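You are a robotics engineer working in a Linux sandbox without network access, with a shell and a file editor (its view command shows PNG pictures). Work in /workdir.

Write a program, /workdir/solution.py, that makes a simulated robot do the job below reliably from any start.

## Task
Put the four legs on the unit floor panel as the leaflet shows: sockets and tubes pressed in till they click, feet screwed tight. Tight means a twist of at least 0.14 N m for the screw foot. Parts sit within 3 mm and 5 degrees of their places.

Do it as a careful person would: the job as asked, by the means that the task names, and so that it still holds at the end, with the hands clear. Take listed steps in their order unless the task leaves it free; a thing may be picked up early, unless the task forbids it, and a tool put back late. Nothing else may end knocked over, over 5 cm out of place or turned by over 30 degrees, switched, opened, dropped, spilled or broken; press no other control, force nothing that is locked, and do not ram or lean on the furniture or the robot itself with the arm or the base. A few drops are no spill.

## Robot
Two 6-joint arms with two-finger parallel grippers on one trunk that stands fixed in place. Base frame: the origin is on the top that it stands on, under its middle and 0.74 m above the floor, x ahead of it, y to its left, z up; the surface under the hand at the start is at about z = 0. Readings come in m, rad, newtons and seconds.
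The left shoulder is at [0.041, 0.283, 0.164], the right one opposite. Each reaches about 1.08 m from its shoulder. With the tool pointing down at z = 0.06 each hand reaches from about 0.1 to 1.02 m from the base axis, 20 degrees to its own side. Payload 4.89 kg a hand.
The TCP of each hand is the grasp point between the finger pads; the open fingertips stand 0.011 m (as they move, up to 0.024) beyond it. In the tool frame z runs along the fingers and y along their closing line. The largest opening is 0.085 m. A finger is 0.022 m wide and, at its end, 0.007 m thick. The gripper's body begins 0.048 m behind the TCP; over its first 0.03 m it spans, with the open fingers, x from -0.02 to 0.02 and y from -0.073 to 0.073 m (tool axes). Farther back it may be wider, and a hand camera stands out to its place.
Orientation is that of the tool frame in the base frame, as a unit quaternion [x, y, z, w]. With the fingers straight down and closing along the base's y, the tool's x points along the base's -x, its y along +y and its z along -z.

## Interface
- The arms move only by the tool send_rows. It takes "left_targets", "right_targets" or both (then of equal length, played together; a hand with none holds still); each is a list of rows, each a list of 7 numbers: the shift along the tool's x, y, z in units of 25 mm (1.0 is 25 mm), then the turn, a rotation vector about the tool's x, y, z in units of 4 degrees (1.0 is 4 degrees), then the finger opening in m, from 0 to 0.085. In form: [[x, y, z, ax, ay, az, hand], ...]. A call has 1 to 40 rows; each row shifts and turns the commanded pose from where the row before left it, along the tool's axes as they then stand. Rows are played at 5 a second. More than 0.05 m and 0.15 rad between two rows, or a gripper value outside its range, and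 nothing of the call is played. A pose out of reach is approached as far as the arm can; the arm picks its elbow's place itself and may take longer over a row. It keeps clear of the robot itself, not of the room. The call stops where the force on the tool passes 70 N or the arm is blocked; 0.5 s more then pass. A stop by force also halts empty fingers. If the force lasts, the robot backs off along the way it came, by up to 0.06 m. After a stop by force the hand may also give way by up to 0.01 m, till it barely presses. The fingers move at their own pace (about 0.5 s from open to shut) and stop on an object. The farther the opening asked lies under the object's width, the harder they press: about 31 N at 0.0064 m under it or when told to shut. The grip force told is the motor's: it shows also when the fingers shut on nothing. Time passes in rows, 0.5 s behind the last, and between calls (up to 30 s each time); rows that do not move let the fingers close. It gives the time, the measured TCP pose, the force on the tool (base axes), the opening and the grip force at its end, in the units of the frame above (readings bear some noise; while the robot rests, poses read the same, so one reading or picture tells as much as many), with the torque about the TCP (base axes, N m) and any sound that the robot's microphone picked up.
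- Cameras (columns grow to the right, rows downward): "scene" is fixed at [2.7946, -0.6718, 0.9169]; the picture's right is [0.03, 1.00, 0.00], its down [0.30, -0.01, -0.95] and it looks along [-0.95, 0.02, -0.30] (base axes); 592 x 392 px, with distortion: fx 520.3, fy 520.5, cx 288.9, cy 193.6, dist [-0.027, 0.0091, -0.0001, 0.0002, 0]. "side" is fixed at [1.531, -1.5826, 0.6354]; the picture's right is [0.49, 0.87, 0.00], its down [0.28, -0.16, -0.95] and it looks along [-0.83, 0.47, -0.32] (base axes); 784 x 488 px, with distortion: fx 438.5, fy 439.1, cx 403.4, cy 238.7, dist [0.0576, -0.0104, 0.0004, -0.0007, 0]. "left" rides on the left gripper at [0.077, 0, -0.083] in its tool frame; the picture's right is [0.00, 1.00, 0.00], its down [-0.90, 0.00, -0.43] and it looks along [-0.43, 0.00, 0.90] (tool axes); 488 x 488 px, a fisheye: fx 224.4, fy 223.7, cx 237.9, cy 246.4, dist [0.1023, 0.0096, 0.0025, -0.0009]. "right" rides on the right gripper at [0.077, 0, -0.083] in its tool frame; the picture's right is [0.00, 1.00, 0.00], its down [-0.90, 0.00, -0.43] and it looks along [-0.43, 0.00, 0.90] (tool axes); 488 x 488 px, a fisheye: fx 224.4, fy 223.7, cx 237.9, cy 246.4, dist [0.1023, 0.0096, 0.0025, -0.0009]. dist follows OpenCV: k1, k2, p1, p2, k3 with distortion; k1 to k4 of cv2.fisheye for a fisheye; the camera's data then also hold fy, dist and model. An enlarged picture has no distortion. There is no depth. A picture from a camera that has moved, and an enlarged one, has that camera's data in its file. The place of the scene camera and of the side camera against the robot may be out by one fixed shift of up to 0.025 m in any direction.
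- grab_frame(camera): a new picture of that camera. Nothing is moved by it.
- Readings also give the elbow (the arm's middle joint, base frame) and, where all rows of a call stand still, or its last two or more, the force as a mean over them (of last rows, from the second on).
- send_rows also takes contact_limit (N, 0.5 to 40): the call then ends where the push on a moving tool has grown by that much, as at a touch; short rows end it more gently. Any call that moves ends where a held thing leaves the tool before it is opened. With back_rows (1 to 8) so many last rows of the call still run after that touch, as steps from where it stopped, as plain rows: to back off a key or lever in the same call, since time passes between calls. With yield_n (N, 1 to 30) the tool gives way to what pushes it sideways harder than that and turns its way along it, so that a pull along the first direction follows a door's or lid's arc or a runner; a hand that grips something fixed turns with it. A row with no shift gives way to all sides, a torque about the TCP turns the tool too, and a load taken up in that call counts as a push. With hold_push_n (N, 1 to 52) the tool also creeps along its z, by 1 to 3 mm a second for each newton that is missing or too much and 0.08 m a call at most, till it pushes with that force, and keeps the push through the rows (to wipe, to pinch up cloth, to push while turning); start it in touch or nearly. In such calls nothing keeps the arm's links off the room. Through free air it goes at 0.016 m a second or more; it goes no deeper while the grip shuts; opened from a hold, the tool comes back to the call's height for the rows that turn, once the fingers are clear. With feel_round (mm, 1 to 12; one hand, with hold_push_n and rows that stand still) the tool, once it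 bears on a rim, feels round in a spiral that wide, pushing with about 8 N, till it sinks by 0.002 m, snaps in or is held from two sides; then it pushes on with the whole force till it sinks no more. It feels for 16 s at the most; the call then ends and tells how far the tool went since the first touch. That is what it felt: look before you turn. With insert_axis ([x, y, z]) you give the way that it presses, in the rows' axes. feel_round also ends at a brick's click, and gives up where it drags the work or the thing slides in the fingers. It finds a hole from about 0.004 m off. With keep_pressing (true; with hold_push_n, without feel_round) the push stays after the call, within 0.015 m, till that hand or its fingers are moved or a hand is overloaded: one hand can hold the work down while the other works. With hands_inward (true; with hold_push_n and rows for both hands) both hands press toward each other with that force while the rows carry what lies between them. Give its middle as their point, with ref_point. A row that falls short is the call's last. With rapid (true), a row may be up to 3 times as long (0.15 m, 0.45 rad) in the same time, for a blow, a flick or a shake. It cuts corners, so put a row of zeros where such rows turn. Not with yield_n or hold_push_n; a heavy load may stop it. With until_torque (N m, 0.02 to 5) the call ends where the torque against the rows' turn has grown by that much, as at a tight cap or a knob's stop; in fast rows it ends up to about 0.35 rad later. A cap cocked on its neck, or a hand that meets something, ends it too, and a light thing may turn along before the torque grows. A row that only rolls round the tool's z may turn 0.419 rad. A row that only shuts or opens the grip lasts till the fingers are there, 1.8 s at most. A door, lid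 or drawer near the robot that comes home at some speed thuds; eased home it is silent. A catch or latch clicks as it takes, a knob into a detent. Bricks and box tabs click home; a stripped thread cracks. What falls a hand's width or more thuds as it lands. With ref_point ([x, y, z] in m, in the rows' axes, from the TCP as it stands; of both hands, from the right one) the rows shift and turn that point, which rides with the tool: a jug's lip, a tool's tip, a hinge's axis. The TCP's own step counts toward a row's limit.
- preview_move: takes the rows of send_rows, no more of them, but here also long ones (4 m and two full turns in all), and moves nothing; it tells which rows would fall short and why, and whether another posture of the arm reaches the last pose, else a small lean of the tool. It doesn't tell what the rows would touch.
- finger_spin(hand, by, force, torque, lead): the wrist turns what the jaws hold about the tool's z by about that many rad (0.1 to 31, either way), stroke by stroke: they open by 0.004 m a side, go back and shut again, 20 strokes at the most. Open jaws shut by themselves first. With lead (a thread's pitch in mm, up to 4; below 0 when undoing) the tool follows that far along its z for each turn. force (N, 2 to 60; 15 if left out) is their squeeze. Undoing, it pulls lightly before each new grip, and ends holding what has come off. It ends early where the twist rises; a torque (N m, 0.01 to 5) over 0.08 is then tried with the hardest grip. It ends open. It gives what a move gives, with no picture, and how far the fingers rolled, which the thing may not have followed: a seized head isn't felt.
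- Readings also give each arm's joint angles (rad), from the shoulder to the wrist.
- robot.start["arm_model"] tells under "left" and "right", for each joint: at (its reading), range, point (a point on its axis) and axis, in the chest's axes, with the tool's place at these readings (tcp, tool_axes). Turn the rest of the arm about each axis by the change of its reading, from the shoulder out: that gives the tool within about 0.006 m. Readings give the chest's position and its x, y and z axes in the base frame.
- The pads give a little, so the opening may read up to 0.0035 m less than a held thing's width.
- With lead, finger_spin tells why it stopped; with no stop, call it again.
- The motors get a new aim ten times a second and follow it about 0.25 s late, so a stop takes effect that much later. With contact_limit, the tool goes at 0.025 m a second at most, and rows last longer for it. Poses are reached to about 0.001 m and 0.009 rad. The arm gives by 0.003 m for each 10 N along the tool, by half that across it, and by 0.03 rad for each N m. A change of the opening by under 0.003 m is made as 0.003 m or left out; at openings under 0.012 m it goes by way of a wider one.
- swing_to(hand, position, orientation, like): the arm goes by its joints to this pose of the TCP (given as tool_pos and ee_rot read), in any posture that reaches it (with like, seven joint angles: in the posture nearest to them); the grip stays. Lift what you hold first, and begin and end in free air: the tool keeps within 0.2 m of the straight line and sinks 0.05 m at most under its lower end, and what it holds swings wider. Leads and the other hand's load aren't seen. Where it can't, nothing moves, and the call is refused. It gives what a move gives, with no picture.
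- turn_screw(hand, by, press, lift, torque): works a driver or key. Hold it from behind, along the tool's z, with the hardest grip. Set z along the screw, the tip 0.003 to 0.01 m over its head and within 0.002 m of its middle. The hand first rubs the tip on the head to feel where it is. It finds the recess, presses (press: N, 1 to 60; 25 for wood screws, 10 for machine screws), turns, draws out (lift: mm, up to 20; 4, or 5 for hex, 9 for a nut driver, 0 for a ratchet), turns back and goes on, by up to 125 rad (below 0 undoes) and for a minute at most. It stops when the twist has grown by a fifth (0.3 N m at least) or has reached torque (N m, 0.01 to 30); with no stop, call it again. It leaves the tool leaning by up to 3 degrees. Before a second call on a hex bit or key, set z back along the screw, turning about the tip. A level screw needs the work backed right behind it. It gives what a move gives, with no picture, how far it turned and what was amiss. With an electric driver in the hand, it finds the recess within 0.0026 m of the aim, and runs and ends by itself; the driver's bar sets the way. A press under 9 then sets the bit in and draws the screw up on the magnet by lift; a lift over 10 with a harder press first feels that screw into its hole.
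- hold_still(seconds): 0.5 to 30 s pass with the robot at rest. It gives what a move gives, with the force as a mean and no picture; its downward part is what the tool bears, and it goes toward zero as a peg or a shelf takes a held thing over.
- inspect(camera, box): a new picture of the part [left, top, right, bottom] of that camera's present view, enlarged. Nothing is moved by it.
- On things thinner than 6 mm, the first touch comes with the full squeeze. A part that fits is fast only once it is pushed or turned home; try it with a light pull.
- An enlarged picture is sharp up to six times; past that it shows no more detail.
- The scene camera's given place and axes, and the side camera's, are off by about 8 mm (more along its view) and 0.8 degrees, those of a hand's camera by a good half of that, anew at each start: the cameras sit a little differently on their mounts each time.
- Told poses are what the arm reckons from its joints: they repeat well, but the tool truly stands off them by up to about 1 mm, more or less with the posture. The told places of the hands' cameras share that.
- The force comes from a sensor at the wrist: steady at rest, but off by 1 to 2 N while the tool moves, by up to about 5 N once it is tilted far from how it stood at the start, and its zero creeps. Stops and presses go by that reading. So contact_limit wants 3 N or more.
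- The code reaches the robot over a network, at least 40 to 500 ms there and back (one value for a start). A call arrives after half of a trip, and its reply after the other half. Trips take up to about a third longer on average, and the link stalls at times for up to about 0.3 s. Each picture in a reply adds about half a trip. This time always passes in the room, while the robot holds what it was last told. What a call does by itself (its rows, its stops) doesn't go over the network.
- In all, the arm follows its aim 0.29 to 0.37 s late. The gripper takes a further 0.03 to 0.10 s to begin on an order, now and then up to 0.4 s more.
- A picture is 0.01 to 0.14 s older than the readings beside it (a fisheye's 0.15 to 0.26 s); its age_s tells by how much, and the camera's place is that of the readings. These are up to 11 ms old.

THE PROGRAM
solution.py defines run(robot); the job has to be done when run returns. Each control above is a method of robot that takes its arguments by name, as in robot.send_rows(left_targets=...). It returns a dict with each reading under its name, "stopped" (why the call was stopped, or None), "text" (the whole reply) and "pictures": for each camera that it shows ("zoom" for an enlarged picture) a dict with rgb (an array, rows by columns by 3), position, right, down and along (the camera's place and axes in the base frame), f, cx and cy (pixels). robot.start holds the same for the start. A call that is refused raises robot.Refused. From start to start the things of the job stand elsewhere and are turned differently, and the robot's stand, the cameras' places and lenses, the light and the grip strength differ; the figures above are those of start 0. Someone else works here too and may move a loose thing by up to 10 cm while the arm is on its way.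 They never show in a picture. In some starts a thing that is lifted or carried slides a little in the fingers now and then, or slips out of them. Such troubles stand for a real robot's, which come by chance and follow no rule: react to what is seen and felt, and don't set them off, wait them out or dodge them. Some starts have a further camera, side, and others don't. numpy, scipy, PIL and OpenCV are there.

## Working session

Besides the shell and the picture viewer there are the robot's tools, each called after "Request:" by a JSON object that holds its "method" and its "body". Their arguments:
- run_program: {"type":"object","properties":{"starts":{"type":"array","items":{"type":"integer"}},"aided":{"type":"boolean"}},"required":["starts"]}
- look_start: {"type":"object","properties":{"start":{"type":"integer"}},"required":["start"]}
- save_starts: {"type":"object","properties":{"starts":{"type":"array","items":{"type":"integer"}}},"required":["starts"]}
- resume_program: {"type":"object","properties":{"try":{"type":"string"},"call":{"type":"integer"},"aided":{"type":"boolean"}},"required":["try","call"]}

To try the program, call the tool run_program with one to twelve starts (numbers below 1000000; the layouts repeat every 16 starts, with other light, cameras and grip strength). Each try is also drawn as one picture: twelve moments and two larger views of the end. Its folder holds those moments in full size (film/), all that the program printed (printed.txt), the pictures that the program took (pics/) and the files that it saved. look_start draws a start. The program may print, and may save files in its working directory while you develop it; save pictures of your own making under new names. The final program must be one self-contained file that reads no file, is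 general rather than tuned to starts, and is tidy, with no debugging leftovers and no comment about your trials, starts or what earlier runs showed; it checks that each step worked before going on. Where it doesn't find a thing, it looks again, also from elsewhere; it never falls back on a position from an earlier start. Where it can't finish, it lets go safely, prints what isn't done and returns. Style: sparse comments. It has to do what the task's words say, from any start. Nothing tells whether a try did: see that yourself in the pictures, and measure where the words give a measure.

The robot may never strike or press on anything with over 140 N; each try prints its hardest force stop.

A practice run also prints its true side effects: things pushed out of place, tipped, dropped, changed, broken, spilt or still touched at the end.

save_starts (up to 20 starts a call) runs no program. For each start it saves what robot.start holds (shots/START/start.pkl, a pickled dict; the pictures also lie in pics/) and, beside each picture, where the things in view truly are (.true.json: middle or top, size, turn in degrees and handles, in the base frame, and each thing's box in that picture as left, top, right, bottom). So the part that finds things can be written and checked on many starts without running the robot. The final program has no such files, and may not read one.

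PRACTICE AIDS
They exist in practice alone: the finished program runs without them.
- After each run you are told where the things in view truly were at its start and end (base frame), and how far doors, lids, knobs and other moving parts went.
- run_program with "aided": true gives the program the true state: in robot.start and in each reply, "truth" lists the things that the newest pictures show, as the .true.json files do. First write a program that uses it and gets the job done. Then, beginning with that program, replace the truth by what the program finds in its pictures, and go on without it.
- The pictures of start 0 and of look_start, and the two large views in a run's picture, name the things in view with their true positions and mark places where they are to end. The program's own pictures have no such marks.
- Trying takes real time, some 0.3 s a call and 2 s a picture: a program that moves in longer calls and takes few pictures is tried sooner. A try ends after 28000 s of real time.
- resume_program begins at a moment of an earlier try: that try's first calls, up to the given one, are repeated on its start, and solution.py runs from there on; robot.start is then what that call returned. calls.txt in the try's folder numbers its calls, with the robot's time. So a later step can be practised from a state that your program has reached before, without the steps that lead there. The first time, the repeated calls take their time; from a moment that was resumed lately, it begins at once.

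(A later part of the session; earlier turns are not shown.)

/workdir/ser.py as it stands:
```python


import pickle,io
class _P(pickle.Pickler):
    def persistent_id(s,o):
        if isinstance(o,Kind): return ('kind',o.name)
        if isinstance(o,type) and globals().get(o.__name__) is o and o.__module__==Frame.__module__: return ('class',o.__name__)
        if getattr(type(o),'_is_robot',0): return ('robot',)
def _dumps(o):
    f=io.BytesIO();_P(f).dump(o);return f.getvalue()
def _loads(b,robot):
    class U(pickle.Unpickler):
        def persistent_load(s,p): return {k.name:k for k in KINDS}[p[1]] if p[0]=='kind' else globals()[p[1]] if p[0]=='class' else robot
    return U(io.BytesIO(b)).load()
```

Request:
{"method": "run_program", "body": {"starts": [176,177,180,182,185,187,189,191], "aided": true}}

```text
start 176: the program ran to its end; ended at 1931 s after 729 calls; force stops 0; side effects: none; picture: runs/048_start176/film.png
truly, at the start (base frame, m): unit floor panel middle [0.522, -0.13, 0.009], turned 129.0 degrees; leg socket middle [0.732, -0.463, 0.032], turned 126.0 degrees; leg tube middle [0.886, -0.353, 0.059], turned 126.0 degrees; screw foot middle [0.293, -0.011, 0.037], turned 135.0 degrees; leg socket middle [0.673, -0.382, 0.032], turned 126.0 degrees; leg tube middle [0.428, 0.124, 0.059], turned 135.0 degrees; screw foot middle [0.223, 0.06, 0.037], turned 135.0 degrees; leg socket middle [0.806, -0.41, 0.032], turned 126.0 degrees; leg tube middle [0.828, -0.271, 0.059], turned 126.0 degrees; screw foot middle [0.359, 0.054, 0.037], turned 135.0 degrees; leg socket middle [0.748, -0.328, 0.032], turned 126.0 degrees; leg tube middle [0.357, 0.194, 0.059], turned 135.0 degrees; screw foot middle [0.288, 0.125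, 0.037], turned 135.0 degrees; unit floor leaflet middle [0.298, -0.334, 0.133], turned 142.0 degrees; unit floor parts board middle [0.329, 0.095, 0.023], turned 135.0 degrees
truly, at the end (base frame, m): unit floor panel middle [0.522, -0.128, 0.009], turned 129.0 degrees; leg socket middle [0.505, -0.259, 0.027], turned 141.0 degrees; leg tube middle [0.505, -0.259, 0.074], turned 141.0 degrees; screw foot middle [0.293, -0.011, 0.037], turned 135.0 degrees; leg socket middle [0.391, -0.119, 0.027], turned 156.0 degrees; leg tube middle [0.538, 0.001, 0.074], turned 135.0 degrees; screw foot middle [-0.005, 0.285, 0.024], turned -98.0 degrees; leg socket middle [0.652, -0.138, 0.027], turned 156.0 degrees; leg tube middle [0.652, -0.138, 0.074], turned 140.0 degrees; screw foot middle [0.359, 0.054, 0.037], turned 135.0 degrees; leg socket middle [0.538, 0.001, 0.027], turned 156.0 degrees; leg tube middle [0.391, -0.119, 0.074], turned 166.0 degrees; screw foot middle [0.288, 0.125, 0.037], turned 135.0 degrees
truly, parts that move: brown spares box tuck flap turns from 90 (shut) to 0 (open) degrees: -0 at the start, -0 to -0 on the way, -0 at the end; brown spares box left lid wing turns from 90 (shut) to 0 (open) degrees: 0 at the start, 0 to 0 on the way, 0 at the end
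[142 361s] >> the socket has left
[245 618s] >> the tube has left
[315 817s] >> the foot has left
[699 1845s] >> nowhere to be seen: foot
[729 1931s] >> ['legs without their foot: 4', 'feet not tight: 4']
[729 1931s] end

start 177: the program ran to its end; ended at 1965 s after 784 calls; force stops 0; side effects: none; picture: runs/048_start177/film.png
truly, at the start (base frame, m): unit floor panel middle [0.496, -0.081, 0.009], turned 130.0 degrees; leg socket middle [0.716, -0.357, 0.032], turned 133.0 degrees; leg tube middle [0.856, -0.229, 0.059], turned 133.0 degrees; screw foot middle [0.293, 0.06, 0.037], turned 135.0 degrees; leg socket middle [0.649, -0.284, 0.032], turned 133.0 degrees; leg tube middle [0.428, 0.194, 0.059], turned 135.0 degrees; screw foot middle [0.223, 0.131, 0.037], turned 135.0 degrees; leg socket middle [0.784, -0.295, 0.032], turned 133.0 degrees; leg tube middle [0.789, -0.155, 0.059], turned 133.0 degrees; screw foot middle [0.359, 0.125, 0.037], turned 135.0 degrees; leg socket middle [0.716, -0.221, 0.032], turned 133.0 degrees; leg tube middle [0.357, 0.265, 0.059], turned 135.0 degrees; screw foot middle [0.288, 0.196, 0.037], turned 135.0 degrees; unit floor leaflet middle [0.315, -0.345, 0.133], turned 122.0 degrees; unit floor parts board middle [0.756, -0.253, 0.013], turned 133.0 degrees; unit floor parts board middle [0.329, 0.166, 0.023], turned 135.0 degrees
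truly, at the end (base frame, m): unit floor panel middle [0.496, -0.08, 0.009], turned 130.0 degrees; leg socket middle [0.481, -0.211, 0.027], turned 74.0 degrees; leg tube middle [0.856, -0.229, 0.059], turned 133.0 degrees; screw foot middle [0.293, 0.06, 0.037], turned 135.0 degrees; leg socket middle [0.364, -0.073, 0.027], turned 170.0 degrees; leg tube middle [0.504, 0.135, 0.015], turned -48.0 degrees; screw foot middle [0.223, 0.131, 0.037], turned 135.0 degrees; leg socket middle [0.625, -0.088, 0.027], turned 17.0 degrees; leg tube middle [0.789, -0.155, 0.059], turned 133.0 degrees; screw foot middle [0.359, 0.125, 0.037], turned 135.0 degrees; leg socket middle [0.509, 0.05, 0.027], turned 160.0 degrees; leg tube middle [0.357, 0.265, 0.059], turned 135.0 degrees; screw foot middle [0.288, 0.196, 0.037], turned 135.0 degrees
[98 208s] >> the socket has left the right hand
[164 377s] >> the socket has left
[306 747s] >> the tube has left
[378 928s] >> the tube has left the left hand
[783 1964s] >> nowhere to be seen: tube
[784 1965s] >> ['legs without their tube: 4', 'legs without their foot: 4', 'feet not tight: 4']
[784 1965s] end

start 180: the program ran to its end; ended at 1061 s after 465 calls; force stops 0; side effects: none; picture: runs/048_start180/film.png
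truly, at the start (base frame, m): unit floor panel middle [0.55, -0.032, 0.009], turned 133.0 degrees; leg socket middle [0.74, -0.376, 0.032], turned 133.0 degrees; leg tube middle [0.878, -0.246, 0.059], turned 133.0 degrees; screw foot middle [0.286, 0.068, 0.037], turned 133.0 degrees; leg socket middle [0.671, -0.304, 0.032], turned 133.0 degrees; leg tube middle [0.425, 0.197, 0.059], turned 133.0 degrees; screw foot middle [0.218, 0.141, 0.037], turned 133.0 degrees; leg socket middle [0.807, -0.313, 0.032], turned 133.0 degrees; leg tube middle [0.809, -0.173, 0.059], turned 133.0 degrees; screw foot middle [0.353, 0.131, 0.037], turned 133.0 degrees; leg socket middle [0.738, -0.241, 0.032], turned 133.0 degrees; leg tube middle [0.357, 0.271, 0.059], turned 133.0 degrees; screw foot middle [0.285, 0.204, 0.037], turned 133.0 degrees; unit floor parts board middle [0.778, -0.271, 0.013], turned 133.0 degrees; unit floor leaflet middle [0.297, -0.318, 0.133], turned 120.0 degrees
truly, at the end (base frame, m): unit floor panel middle [0.547, -0.035, 0.009], turned 133.0 degrees; leg socket middle [0.537, -0.166, 0.027], turned 42.0 degrees; leg tube middle [0.677, -0.038, 0.074], turned 164.0 degrees; screw foot middle [0.537, -0.166, 0.128], turned 7.0 degrees; leg socket middle [0.416, -0.034, 0.027], turned 163.0 degrees; leg tube middle [0.416, -0.034, 0.074], turned 101.0 degrees; screw foot middle [0.416, -0.034, 0.128], turned 132.0 degrees; leg socket middle [0.677, -0.038, 0.027], turned 148.0 degrees; leg tube middle [0.537, -0.166, 0.074], turned 128.0 degrees; screw foot middle [0.677, -0.037, 0.128], turned 134.0 degrees; leg socket middle [0.556, 0.095, 0.027], turned 161.0 degrees; leg tube middle [0.556, 0.095, 0.074], turned 129.0 degrees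; screw foot middle [0.556, 0.095, 0.128], turned 132.0 degrees
truly, parts that move: brown spares box left lid wing turns from 90 (shut) to 0 (open) degrees: 0 at the start, 0 to 0 on the way, 0 at the end; brown spares box tuck flap turns from 90 (shut) to 0 (open) degrees: -0 at the start, -0 to -0 on the way, -0 at the end
[100 208s] >> the socket has left
[198 431s] >> the tube has left
[248 549s] >> the tube has left
[344 764s] >> the foot has left
[465 1061s] >> done
[465 1061s] end

start 182: the program ran to its end; ended at 1242 s after 517 calls; force stops 0; side effects: none; picture: runs/048_start182/film.png
truly, at the start (base frame, m): unit floor panel middle [0.518, -0.094, 0.009], turned 136.0 degrees; leg socket middle [0.738, -0.381, 0.032], turned 132.0 degrees; leg tube middle [0.879, -0.253, 0.059], turned 132.0 degrees; screw foot middle [0.316, 0.05, 0.037], turned 139.0 degrees; leg socket middle [0.671, -0.307, 0.032], turned 132.0 degrees; leg tube middle [0.442, 0.193, 0.059], turned 139.0 degrees; screw foot middle [0.241, 0.116, 0.037], turned 139.0 degrees; leg socket middle [0.806, -0.319, 0.032], turned 132.0 degrees; leg tube middle [0.812, -0.179, 0.059], turned 132.0 degrees; screw foot middle [0.377, 0.119, 0.037], turned 139.0 degrees; leg socket middle [0.739, -0.245, 0.032], turned 132.0 degrees; leg tube middle [0.366, 0.259, 0.059], turned 139.0 degrees; screw foot middle [0.302, 0.185, 0.037], turned 139.0 degrees; unit floor leaflet middle [0.295, -0.324, 0.133], turned 124.0 degrees; unit floor parts board middle [0.779, -0.277, 0.013], turned 132.0 degrees; unit floor parts board middle [0.345, 0.158, 0.023], turned 139.0 degrees
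truly, at the end (base frame, m): unit floor panel middle [0.517, -0.091, 0.009], turned 135.0 degrees; leg socket middle [0.513, -0.223, 0.027], turned 41.0 degrees; leg tube middle [0.647, -0.088, 0.074], turned 152.0 degrees; screw foot middle [0.513, -0.223, 0.128], turned 26.0 degrees; leg socket middle [0.386, -0.096, 0.027], turned 138.0 degrees; leg tube middle [0.519, 0.039, 0.074], turned 123.0 degrees; screw foot middle [0.386, -0.096, 0.128], turned 152.0 degrees; leg socket middle [0.647, -0.088, 0.027], turned 148.0 degrees; leg tube middle [0.513, -0.223, 0.074], turned 132.0 degrees; screw foot middle [0.647, -0.088, 0.128], turned 116.0 degrees; leg socket middle [0.519, 0.039, 0.027], turned 147.0 degrees; leg tube middle [0.386, -0.096, 0.074], turned 98.0 degrees; screw foot middle [0.519, 0.039, 0.128], turned 109.0 degrees
truly, parts that move: brown spares box left lid wing turns from 90 (shut) to 0 (open) degrees: 0 at the start, 0 to 0 on the way, 0 at the end; brown spares box tuck flap turns from 90 (shut) to 0 (open) degrees: -0 at the start, -0 to -0 on the way, -0 at the end
[83 183s] >> the socket has left
[252 601s] >> the tube has left
[302 719s] >> the foot has left
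[365 860s] >> the foot has left
[452 1077s] >> the foot has left
[517 1242s] >> done
[517 1242s] end

start 185: the program ran to its end; ended at 1852 s after 669 calls; force stops 0; side effects: none; picture: runs/048_start185/film.png
truly, at the start (base frame, m): unit floor panel middle [0.521, 0.14, 0.009], turned 140.0 degrees; leg socket middle [0.743, -0.184, 0.032], turned 129.0 degrees; leg tube middle [0.89, -0.064, 0.059], turned 129.0 degrees; screw foot middle [0.289, 0.279, 0.037], turned 131.0 degrees; leg socket middle [0.679, -0.107, 0.032], turned 129.0 degrees; leg tube middle [0.432, 0.404, 0.059], turned 131.0 degrees; screw foot middle [0.223, 0.355, 0.037], turned 131.0 degrees; leg socket middle [0.814, -0.126, 0.032], turned 129.0 degrees; leg tube middle [0.826, 0.014, 0.059], turned 129.0 degrees; screw foot middle [0.358, 0.34, 0.037], turned 131.0 degrees; leg socket middle [0.75, -0.049, 0.032], turned 129.0 degrees; leg tube middle [0.366, 0.48, 0.059], turned 131.0 degrees; screw foot middle [0.292, 0.415, 0.037], turned 131.0 degrees; unit floor parts board middle [0.331, 0.383, 0.023], turned 131.0 degrees; unit floor leaflet middle [0.29, -0.118, 0.133], turned 152.0 degrees
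truly, at the end (base frame, m): unit floor panel middle [0.52, 0.14, 0.009], turned 140.0 degrees; leg socket middle [0.527, 0.008, 0.027], turned 139.0 degrees; leg tube middle [0.527, 0.008, 0.074], turned 149.0 degrees; screw foot middle [0.389, 0.125, 0.128], turned 100.0 degrees; leg socket middle [0.389, 0.125, 0.027], turned 129.0 degrees; leg tube middle [0.389, 0.125, 0.074], turned 86.0 degrees; screw foot middle [0.512, 0.27, 0.128], turned 116.0 degrees; leg socket middle [0.649, 0.153, 0.027], turned 143.0 degrees; leg tube middle [0.649, 0.153, 0.074], turned 129.0 degrees; screw foot middle [0.649, 0.153, 0.128], turned 130.0 degrees; leg socket middle [0.512, 0.27, 0.027], turned 144.0 degrees; leg tube middle [0.512, 0.27, 0.074], turned 177.0 degrees; screw foot middle [0.488, 0.044, 0.037], turned -87.0 degrees
truly, parts that move: brown spares box left lid wing turns from 90 (shut) to 0 (open) degrees: 0 at the start, 0 to 0 on the way, 0 at the end; brown spares box tuck flap turns from 90 (shut) to 0 (open) degrees: -0 at the start, -0 to -0 on the way, -0 at the end
[117 265s] >> the socket has left
[186 434s] >> the tube has left the left hand
[219 531s] >> PANEL [-0.0312  0.0056  0.    ]
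[241 570s] >> the tube doesn't go in
[303 729s] >> the tube has left
[355 867s] >> the foot has left
[404 999s] >> the foot has left
[439 1093s] >> the foot has left the left hand
[471 1192s] >> the right arm has met something
[494 1268s] >> the foot has left
[548 1438s] >> no foot is within reach
[561 1477s] >> no foot is within reach
[574 1521s] >> no foot is within reach
[588 1566s] >> no foot is within reach
[601 1610s] >> no foot is within reach
[614 1654s] >> no foot is within reach
[627 1697s] >> no foot is within reach
[640 1742s] >> no foot is within reach
[653 1785s] >> no foot is within reach
[667 1829s] >> no foot is within reach
[669 1852s] >> ['legs without their foot: 1', 'feet not tight: 1']
[669 1852s] end

start 187: the simulator could not run this start; take another

start 189: the program ran to its end; ended at 1065 s after 459 calls; force stops 0; side effects: none; picture: runs/048_start189/film.png
truly, at the start (base frame, m): unit floor panel middle [0.513, 0.179, 0.009], turned 134.0 degrees; leg socket middle [0.728, -0.082, 0.032], turned 138.0 degrees; leg tube middle [0.856, 0.058, 0.059], turned 138.0 degrees; screw foot middle [0.305, 0.331, 0.037], turned 134.0 degrees; leg socket middle [0.654, -0.015, 0.032], turned 138.0 degrees; leg tube middle [0.441, 0.464, 0.059], turned 134.0 degrees; screw foot middle [0.236, 0.403, 0.037], turned 134.0 degrees; leg socket middle [0.79, -0.014, 0.032], turned 138.0 degrees; leg tube middle [0.782, 0.126, 0.059], turned 138.0 degrees; screw foot middle [0.371, 0.395, 0.037], turned 134.0 degrees; leg socket middle [0.716, 0.053, 0.032], turned 138.0 degrees; leg tube middle [0.372, 0.535, 0.059], turned 134.0 degrees; screw foot middle [0.301, 0.467, 0.037], turned 134.0 degrees; unit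 floor parts board middle [0.342, 0.437, 0.023], turned 134.0 degrees
truly, at the end (base frame, m): unit floor panel middle [0.517, 0.181, 0.009], turned 132.0 degrees; leg socket middle [0.505, 0.05, 0.027], turned 150.0 degrees; leg tube middle [0.647, 0.177, 0.074], turned 136.0 degrees; screw foot middle [0.647, 0.177, 0.128], turned 119.0 degrees; leg socket middle [0.386, 0.185, 0.027], turned 166.0 degrees; leg tube middle [0.386, 0.185, 0.074], turned 88.0 degrees; screw foot middle [0.386, 0.185, 0.128], turned 119.0 degrees; leg socket middle [0.647, 0.177, 0.027], turned 135.0 degrees; leg tube middle [0.527, 0.311, 0.074], turned 144.0 degrees; screw foot middle [0.505, 0.05, 0.128], turned 167.0 degrees; leg socket middle [0.527, 0.311, 0.027], turned 150.0 degrees; leg tube middle [0.505, 0.05, 0.074], turned 115.0 degrees; screw foot middle [0.527, 0.311, 0.128], turned 89.0 degrees
truly, parts that move: brown spares box left lid wing turns from 90 (shut) to 0 (open) degrees: 0 at the start, 0 to 0 on the way, 0 at the end; brown spares box tuck flap turns from 90 (shut) to 0 (open) degrees: -0 at the start, -0 to -0 on the way, -0 at the end
[99 203s] >> the socket has left
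[182 394s] >> PANEL [-0.095   0.0003  0.    ]
[184 398s] >> the tube has left
[255 587s] >> PANEL [ 0.0655 -0.0032  0.    ]
[262 606s] >> the tube doesn't go in
[310 720s] >> the tube has left
[374 871s] >> PANEL [-0.0053  0.0586  0.    ]
[375 876s] >> the foot has left
[459 1065s] >> done
[459 1065s] end

start 191: the program ran to its end; ended at 1710 s after 673 calls; force stops 0; side effects: none; picture: runs/048_start191/film.png
truly, at the start (base frame, m): unit floor panel middle [0.532, 0.145, 0.009], turned 140.0 degrees; leg socket middle [0.731, -0.153, 0.032], turned 139.0 degrees; leg tube middle [0.857, -0.011, 0.059], turned 139.0 degrees; screw foot middle [0.289, 0.285, 0.037], turned 135.0 degrees; leg socket middle [0.656, -0.087, 0.032], turned 139.0 degrees; leg tube middle [0.423, 0.42, 0.059], turned 135.0 degrees; screw foot middle [0.218, 0.356, 0.037], turned 135.0 degrees; leg socket middle [0.792, -0.084, 0.032], turned 139.0 degrees; leg tube middle [0.782, 0.056, 0.059], turned 139.0 degrees; screw foot middle [0.354, 0.351, 0.037], turned 135.0 degrees; leg socket middle [0.717, -0.018, 0.032], turned 139.0 degrees; leg tube middle [0.352, 0.491, 0.059], turned 135.0 degrees; screw foot middle [0.283, 0.421, 0.037], turned 135.0 degrees; unit floor parts board middle [0.324, 0.392, 0.023], turned 135.0 degrees; unit floor leaflet middle [0.351, -0.135, 0.133], turned 153.0 degrees
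truly, at the end (base frame, m): unit floor panel middle [0.532, 0.148, 0.009], turned 138.0 degrees; leg socket middle [0.536, 0.017, 0.027], turned 152.0 degrees; leg tube middle [0.662, 0.159, 0.074], turned 153.0 degrees; screw foot middle [0.528, 0.279, 0.128], turned 135.0 degrees; leg socket middle [0.401, 0.137, 0.027], turned 129.0 degrees; leg tube middle [0.401, 0.137, 0.074], turned 86.0 degrees; screw foot middle [0.401, 0.137, 0.128], turned 106.0 degrees; leg socket middle [0.662, 0.159, 0.027], turned 149.0 degrees; leg tube middle [0.536, 0.017, 0.074], turned 63.0 degrees; screw foot middle [0.662, 0.159, 0.128], turned 128.0 degrees; leg socket middle [0.528, 0.279, 0.027], turned 144.0 degrees; leg tube middle [0.528, 0.279, 0.074], turned 137.0 degrees; screw foot middle [0.536, 0.017, 0.128], turned 144.0 degrees
truly, parts that move: brown spares box left lid wing turns from 90 (shut) to 0 (open) degrees: 0 at the start, 0 to 0 on the way, 0 at the end; brown spares box tuck flap turns from 90 (shut) to 0 (open) degrees: -0 at the start, -0 to -0 on the way, -0 at the end
[99 220s] >> the socket has left the left hand
[298 760s] >> the socket has left
[350 900s] >> the tube has left
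[424 1089s] >> the tube doesn't go in
[455 1170s] >> the tube has left
[505 1293s] >> PANEL [-0.0185 -0.0216  0.    ]
[542 1374s] >> the foot has left
[592 1502s] >> the foot has left
[624 1586s] >> the fingers met something on their way to the foot
[673 1710s] >> done
[673 1710s] end
```

```bash
cd /workdir && ls && wc -l src/*.py && cat mk.sh && cat lg.sh sm.sh
```

```text
dbg.py
ds.py
e1.py
e2.py
e3.py
e4.py
e5.py
e6.py
e7.py
e8.py
e9.py
ed.py
h1.py
h2.py
h3.py
h4.py
h5.py
h6.py
h7.py
h8.py
h9.py
kin.py
lay.pkl
lay.py
lg.sh
lib.py
mk.sh
mont.py
mounts.pkl
pics
pp.py
rp.py
runs
ser.py
shots
sm.sh
solution.py
src
src_v1
src_v2
start0
t1.py
t2.py
t3.py
t4.py
t5.py
t6.py
t7.py
t8.py
tl.py
tp1.py
tp2.py
tp3.py
tp4.py
tp5.py
tp6.py
tp7.py
tp8.py
tp9.py
tv1.py
tv10.py
tv11.py
tv12.py
tv13.py
tv14.py
tv15.py
tv16.py
tv17.py
tv18.py
tv19.py
tv2.py
tv20.py
tv21.py
tv22.py
tv23.py
tv24.py
tv25.py
tv26.py
tv27.py
tv28.py
tv29.py
tv3.py
tv30.py
tv31.py
tv32.py
tv33.py
tv4.py
tv5.py
tv6.py
tv7.py
tv8.py
tv9.py
v
xlib.py
  187 src/a_geometry.py
  208 src/b_things.py
  222 src/c_vision.py
  137 src/d_arm.py
   75 src/e_route.py
  267 src/f_bench.py
  212 src/g_plan.py
  329 src/h_job.py
 1637 total
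#!/bin/bash
# mk.sh : final | mk.sh dbg [state.pkl|-] [hook.py]
cd /workdir && cat src/*.py ser.py > lib.py && cat src/*.py > solution.py
if [ -n "$1" ]; then cat ser.py dbg.py >> solution.py
  if [ -n "$2" ] && [ "$2" != - ]; then echo "_STATE='$(base64 -w0 $2)'" >> solution.py; fi
  if [ -n "$3" ]; then cat $3 >> solution.py; fi
fi
python3 -c "import solution" && cat src/*.py | wc -l
#!/bin/bash
grep -v -E '^\[[0-9]* [0-9]*s\]    |follow_stands|calibrate|find_stands' $1/log.txt | sed -E 's/array//g; s/ +/ /g; s/ [0-9]+s\]/]/' | awk '{k=$0; sub(/^\[[0-9]*\]/,"",k); if(k!=p) print; p=k}' | cut -c1-210 | sed -n "${2:-1},${3:-30}p"
#!/bin/bash
for d in "$@"; do f=$d/log.txt; echo "== $d: snaps $(grep -c snap $f) feel $(grep -c 'feel=' $f) push8 $(grep -c 'hold=8 p' $f) tight $(grep 'feel_height' $f | awk '{printf $4" "}') $(tail -n1 $f)"; grep -E '>>|corrected|Traceback|Error|lay |survey|heard.*(thud|crack)' $f | cut -c1-220; done
```

```bash
cd /workdir && cat src/f_bench.py
```

```text
# ---------------------------------------------------------------- knowing where things are

PARKS = np.array([[0.33, -0.68, 0.45], [0.04, -0.23, 0.63]])
FIRST_SIGHTS = np.array([[0.15, -0.3, 0], [0.15, 0.15, 0], [0.6, 0.15, 0], [0.65, -0.35, 0]])
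ALL_ROUND = (-2.4, -0.8, 0.8, 2.4)
SWEEP = grid([0.25, 0.55, 0.85], [-0.6, -0.3, 0, 0.3, 0.6], [0])
TILTS = (0, 28, 48, 68, 90, 110, 135, 180)
SEEN = 0.62   # so much of a thing's outline has to show
BERTH = 0.035   # the robot keeps its arms about so far apart


def best_first(finds, least):
    return [thing for thing, _ in sorted((find for find in finds if find[1] > least), key=lambda find: -find[1])]


class Lost(Exception):
    """Something can't be found, however long it is looked for."""


class Bench:
    """The arms, and what their cameras have shown."""

    def __init__(self, robot):
        self.robot = robot
        self.arms = [Arm(robot, hand) for hand in ("left", "right")]
        self.panel, self.stands, self.loose = None, [], []
        self.racks, self.relief = [], []
        self.legs = [[], [], [], []]

    def other(self, arm):
        return self.arms[arm is self.arms[0]]

    def hole(self, index):
        return self.panel.placed(Panel.holes[index])

    def open_holes(self, kind):
        return [n for n, leg in enumerate(self.legs) if kind not in leg]

    def fitted_parts(self, panel):
        holes = panel.placed(Panel.holes)
        return [upright(kind, hole, kind.home) for hole, leg in zip(holes, self.legs) for kind in leg]

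    def parts(self):
        return self.loose + (self.fitted_parts(self.panel) if self.panel else [])

    def in_hand(self):
        return [arm.tool.carrying(arm.held) for arm in self.arms if arm.held]

    def missing(self, kind):
        return 4 - sum(part.kind is kind for part in self.parts() + self.in_hand())

    def obstacles(self, arm, but=(), once_parked=False):
        other = self.other(arm)
        things = [thing.balls() for thing in self.stands + self.parts() if thing not in but]
        other_arm = swollen(other.parked if once_parked else other.balls(), BERTH)
        return np.vstack([MAST, PEDESTAL[other.hand], other_arm, *things])

    def travel(self, arm, goal):
        """Takes a free way to the goal; tells whether there is one."""
        obstacles = self.obstacles(arm)
        if clearance(arm.hand, joint_angles(arm.hand, goal.pose), arm.carried(), obstacles)[0] < 0.004:
            return False
        legs = route(arm.hand, arm.tool.pose, goal.pose, arm.carried(), obstacles, loaded=bool(arm.held))
        for leg in legs or []:
            arm.follow(leg)
        return legs is not None

    def park(self, arm, clear_of=MAST):
        poses = np.c_[PARKS * MIRROR[arm.hand], np.zeros(PARKS.shape)]
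        free = clearance(arm.hand, joint_angles(arm.hand, poses), arm.carried(), clear_of) > 0.005
        parks = [Frame(pose[:3], tool_axes(pose)) for pose in poses[free]]
        there = any(np.linalg.norm(park.origin - arm.tool.origin) < 0.01 for park in parks)
        if there or any(self.travel(arm, park) for park in parks):
            arm.parked = arm.balls()

    def look(self, arm):
        arm.wait()
        picture = self.robot.grab_frame(camera=arm.hand)["pictures"][arm.hand]
        blockers = [MAST, *PEDESTAL.values(), swollen(arm.balls(), 0.002), self.other(arm).balls()]
        return View(picture, arm.tool.axes, arm.mount, np.vstack(blockers))

    def look_round(self, arm, point, height, spins=ALL_ROUND):
        """Views from above the point, or as near as the arm gets, with the wrist at each of the spins."""
        self.park(self.other(arm))
        inward = unit((SHOULDER * MIRROR[arm.hand] - point) * FLAT)
        obstacles = self.obstacles(arm)
        carried = arm.carried() if arm.held else gripper_balls(WIDE_OPEN)
        for back, up in sorted(grid([0, 0.05, 0.1, 0.2], [0, 0.05, 0.11, 0.17, 0.23]), key=sum):
            q = joint_angles(arm.hand, np.r_[point * FLAT + back * inward + (height + up) * UP, 0, 0, 0], spare=True)
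            stops = [np.r_[q[0, :5], spin] for spin in spins]
            if clearance(arm.hand, np.linspace(stops[0], stops[-1], 12), carried, obstacles).min() < 0.012:
                continue
            if self.travel(arm, tool_at(arm.hand, stops[0])):
                arm.opening = 0 if arm.held else WIDE_OPEN
                views = [self.look(arm)]
                for stop in stops[1:]:
                    arm.follow(arc(arm.hand, arm.joints, stop))
                    views.append(self.look(arm))
                return views
        return []

    def first_look(self, arm):
        """Views all over the bench, by the wrist alone, since nothing is known yet to steer round."""
        home, wrist, views = arm.joints, arm.tool.placed(-HAND * UP), []
        for target in FIRST_SIGHTS * MIRROR[arm.hand]:
            q = aimed(arm.hand, wrist, target)
            if not np.isnan(q).any():
                arm.follow(arc(arm.hand, arm.joints, q))
                views.append(self.look(arm))
        arm.follow(arc(arm.hand, arm.joints, home))
        return views

    def find_stands(self, views, slack):
        shapes = [level(Stand, yaw) for yaw in np.radians(np.arange(0, 360, 3))]
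        finds = [fitted(guess.nudged(0, turn * UP), views, ON_THE_LEVEL, (10, 6, 4), slack=slack)
                 for guess in Hull(views, View.whiteness).search(shapes, 0.1, 14) for turn in (0, np.pi)]
        self.stands = []
        for stand in best_first(finds, SEEN):
            if all(np.linalg.norm(stand.origin - known.origin) > 0.15 for known in self.stands):
                self.stands.append(stand)
        if not any(stand.origin[0] > 0 for stand in self.stands):
            raise Trouble("the leaflet is nowhere to be seen")

    def follow_stands(self, views):
        """Corrects the places of the stands that show, and looks near by for one that has been moved."""
        for n, stand in enumerate(self.stands):
            seen, share = fitted(stand, views, ON_THE_LEVEL / 3, (6, 4, 3), slack=2)
            if share < 0.45:
                shapes = [level(Stand, stand.yaw + turn) for turn in np.radians(np.arange(-30, 31, 3))]
                for guess in Hull(views, View.whiteness).search(shapes, 0.05, 14):
                    if np.linalg.norm(guess.origin - stand.origin) < 0.25 and not share > SEEN:
                        seen, share = fitted(guess, views, ON_THE_LEVEL, (10, 6, 4, 3), slack=2)
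            if share > SEEN:
                self.stands[n] = seen

    def find_panel(self, views, slack=1.5):
        """Looks for the panel where it was and, if it is gone, everywhere; tells whether it has been seen."""
        def fit(guess):
            others = self.fitted_parts(guess) + self.loose + self.in_hand() + self.stands
            return fitted(guess, views, ON_THE_LEVEL, np.maximum((10, 6, 4, 3, 2), round(slack)), others, slack)

        panel, share = fit(self.panel) if self.panel else (level(Panel, 0), 0)
        if share < SEEN and len(views) > 1:
            shapes = [level(Panel, panel.yaw + turn) for turn in np.radians(np.arange(-90, 90, 3))]
            finds = map(fit, Hull(views, View.whiteness, self.stands).search(shapes, 0.03, 3))
            panel, share = next((find for find in finds if find[1] > SEEN), (None, 0))
        if share > SEEN:
            self.panel = panel
        return share > SEEN

    def neighbours(self, part):
        near = [other for other in self.parts() if np.linalg.norm(other.middle - part.middle) < 0.2]
        return self.stands + [other for other in near if other is not part]

    def refit(self, part, views, reaches=(6, 4, 3, 2), freedom=SIDEWAYS):
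        return fitted(part, views, freedom, reaches, self.neighbours(part))

    def is_free(self, part):
        """Whether a part could be there: on the bench before the robot, and not inside something else."""
        bulk = np.vstack([MAST, *PEDESTAL.values(), *(stand.balls() for stand in self.stands)])
        apart = all(np.linalg.norm(part.middle - other.middle) > 0.026 for other in self.parts())
        above = replace(part, sunk=0).bottom > -0.007
        return part.middle[0] > 0 and above and apart and gap(balls(part.middle, 0.01), bulk) > 0

    def find_stored(self, views):
        hull = Hull(views, View.darkness, self.stands)
        shapes = [upright(kind, np.zeros(3), kind.stored) for kind in KINDS]
        guesses = [guess for shape in shapes for guess in hull.search([shape], 0.025, 24)]
        parts = [self.refit(guess, views)[0] for guess in guesses if self.is_free(guess)]
        for part in best_first([(part, support(part, views, self.stands)) for part in parts], 80):
            if self.missing(part.kind) and self.is_free(part):
                self.loose.append(part)

    def follow_parts(self, views):
        """Corrects the places of the loose parts that show, and forgets those that are gone."""
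        for part in self.loose[:]:
            seen, share = self.refit(part, views)
            if share > SEEN:
                part.origin = seen.origin
            elif share < 0.5:
                self.loose.remove(part)

    def find_astray(self, views, place, half):
        """The missing part that shows best round a place, however it lies; or None."""
        near = [part for part in self.parts() if np.linalg.norm(part.middle - place) < half + 0.2]
        hull = Hull(views, View.darkness, self.stands + near, place, half)
        shapes = [part for kind in filter(self.missing, KINDS) for part in tumbled(kind, TILTS)]
        shapes += [replace(part, sunk=part.kind.sunk) for part in shapes if part.kind.sunk and part.axes[2, 2] > 0.99]
        blobs = hull.search([Blob(height * UP, np.eye(3)) for height in (0.02, 0.04, 0.06, 0.09, 0.13)], 0.04, 10)
        roughly = [max(hull.overlaid(shapes, blob.origin, 0.04), key=lambda find: find[1]) for blob in blobs]
        guesses = [guess for rough in best_first(roughly, 0.2)[:3]
                   for guess in best_first(hull.overlaid(shapes, rough.middle, 0.035), 0.2)[:6]]
        finds = []
        for guess in guesses:
            part, share = self.refit(guess, views, (8, 6, 4, 3, 2), ANY_WAY)
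            ways = [(part, share, 1)]
            if abs(part.axes[2, 2]) > 0.94:
                plumb = replace(part, axes=np.diag([1, *2 * [np.sign(part.axes[2, 2])]]))
                ways.append((*self.refit(plumb.nudged(part.middle - plumb.middle), views, freedom=UNTURNED), 1.15))
            for part, share, odds in ways:
                if share > 0.7 and self.is_free(part):
                    finds.append((part, odds * support(part, views, self.neighbours(part))))
        return next(iter(best_first(finds, 20)), None)

    def look_at(self, place, height):
        arms = sorted(self.arms, key=lambda arm: np.linalg.norm(arm.tool.origin - place) - bool(arm.held))
        return next(filter(None, (self.look_round(arm, place, height) for arm in arms)), [])

    def survey(self, focus):
        """Looks round the focus, then farther and farther from it, till the panel and every part are accounted for."""
        seen = False
        places = [focus, *sorted(SWEEP, key=lambda place: np.linalg.norm(place - focus))]
        for height, place in itertools.product((0.24, 0.35), places):
            views = self.look_at(place, height)
            if not views:
                continue
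            self.follow_stands(views)
            seen = self.find_panel(views) or seen
            self.follow_parts(views)
            while any(map(self.missing, KINDS)) and (part := self.find_astray(views, place, 0.27)):
                closer = self.look_at(part.middle + 0.13 * unit((self.panel.origin - part.middle) * FLAT + 1e-3), 0.19)
                part = self.find_astray(views + closer, part.middle, 0.08)
                if not part:
                    break
                self.loose.append(right_way_up(part, views + closer) if part.kind is TUBE else part)
            if seen and not any(map(self.missing, KINDS)):
                return
        raise Lost("nowhere to be seen: " + (", ".join(kind.name for kind in KINDS if self.missing(kind)) or "panel"))

    def calibrate(self, arm, far_views):
        """Learns how the arm's camera sits, from views round the panel, and gives those."""
        views = self.look_round(arm, self.panel.origin, 0.19)
        views += self.look_round(arm, self.panel.origin, 0.32, (1.6, 0, -1.6))
        arm.mount[:] = 0
        if views:
            self.find_panel(views[-3:], slack=6)
            self.panel = calibrate(views + far_views, self.panel, self.stands)
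            shares = [fitted(self.panel, [view], ON_THE_LEVEL / 50, [3], self.stands, slack=2)[1] for view in views]
            if min(shares) > 0.75:
                return views
        raise Trouble(f"the {arm.hand} camera gets no good view of the panel")

    def map_boards(self):
        """Each parts board bears a rack of sockets or feet and the pegs of two tubes."""
        sockets, tubes, feet = ([part for part in self.loose if part.kind is kind] for kind in KINDS)
        for parts in filter(None, (sockets, feet)):
            rack = block(parts, 0.018, parts[0].kind.stored + parts[0].kind.sunk)
            beside = [tube for tube in tubes if np.linalg.norm(tube.origin - rack.mean(0)) < 0.2]
            pegs = [tube.placed(0.025 * UP) for tube in beside]
            self.racks.append(rack.mean(0))
            self.relief += [block(parts + beside, 0.065, TUBE.stored), rack, *pegs]

    def explore(self):
        for arm in self.arms:
            arm.stand_up()
        left, right = map(self.first_look, self.arms)
        self.find_stands(left + right, slack=4)
        if not self.find_panel(left + right, slack=4):
            raise Trouble("the panel is nowhere to be seen")
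        views = left + right + self.calibrate(self.arms[1], right) + self.calibrate(self.arms[0], left)
        self.find_stands(views, slack=2)
        self.find_stored(views)
        self.map_boards()
        for arm in self.arms:
            self.park(arm)
```

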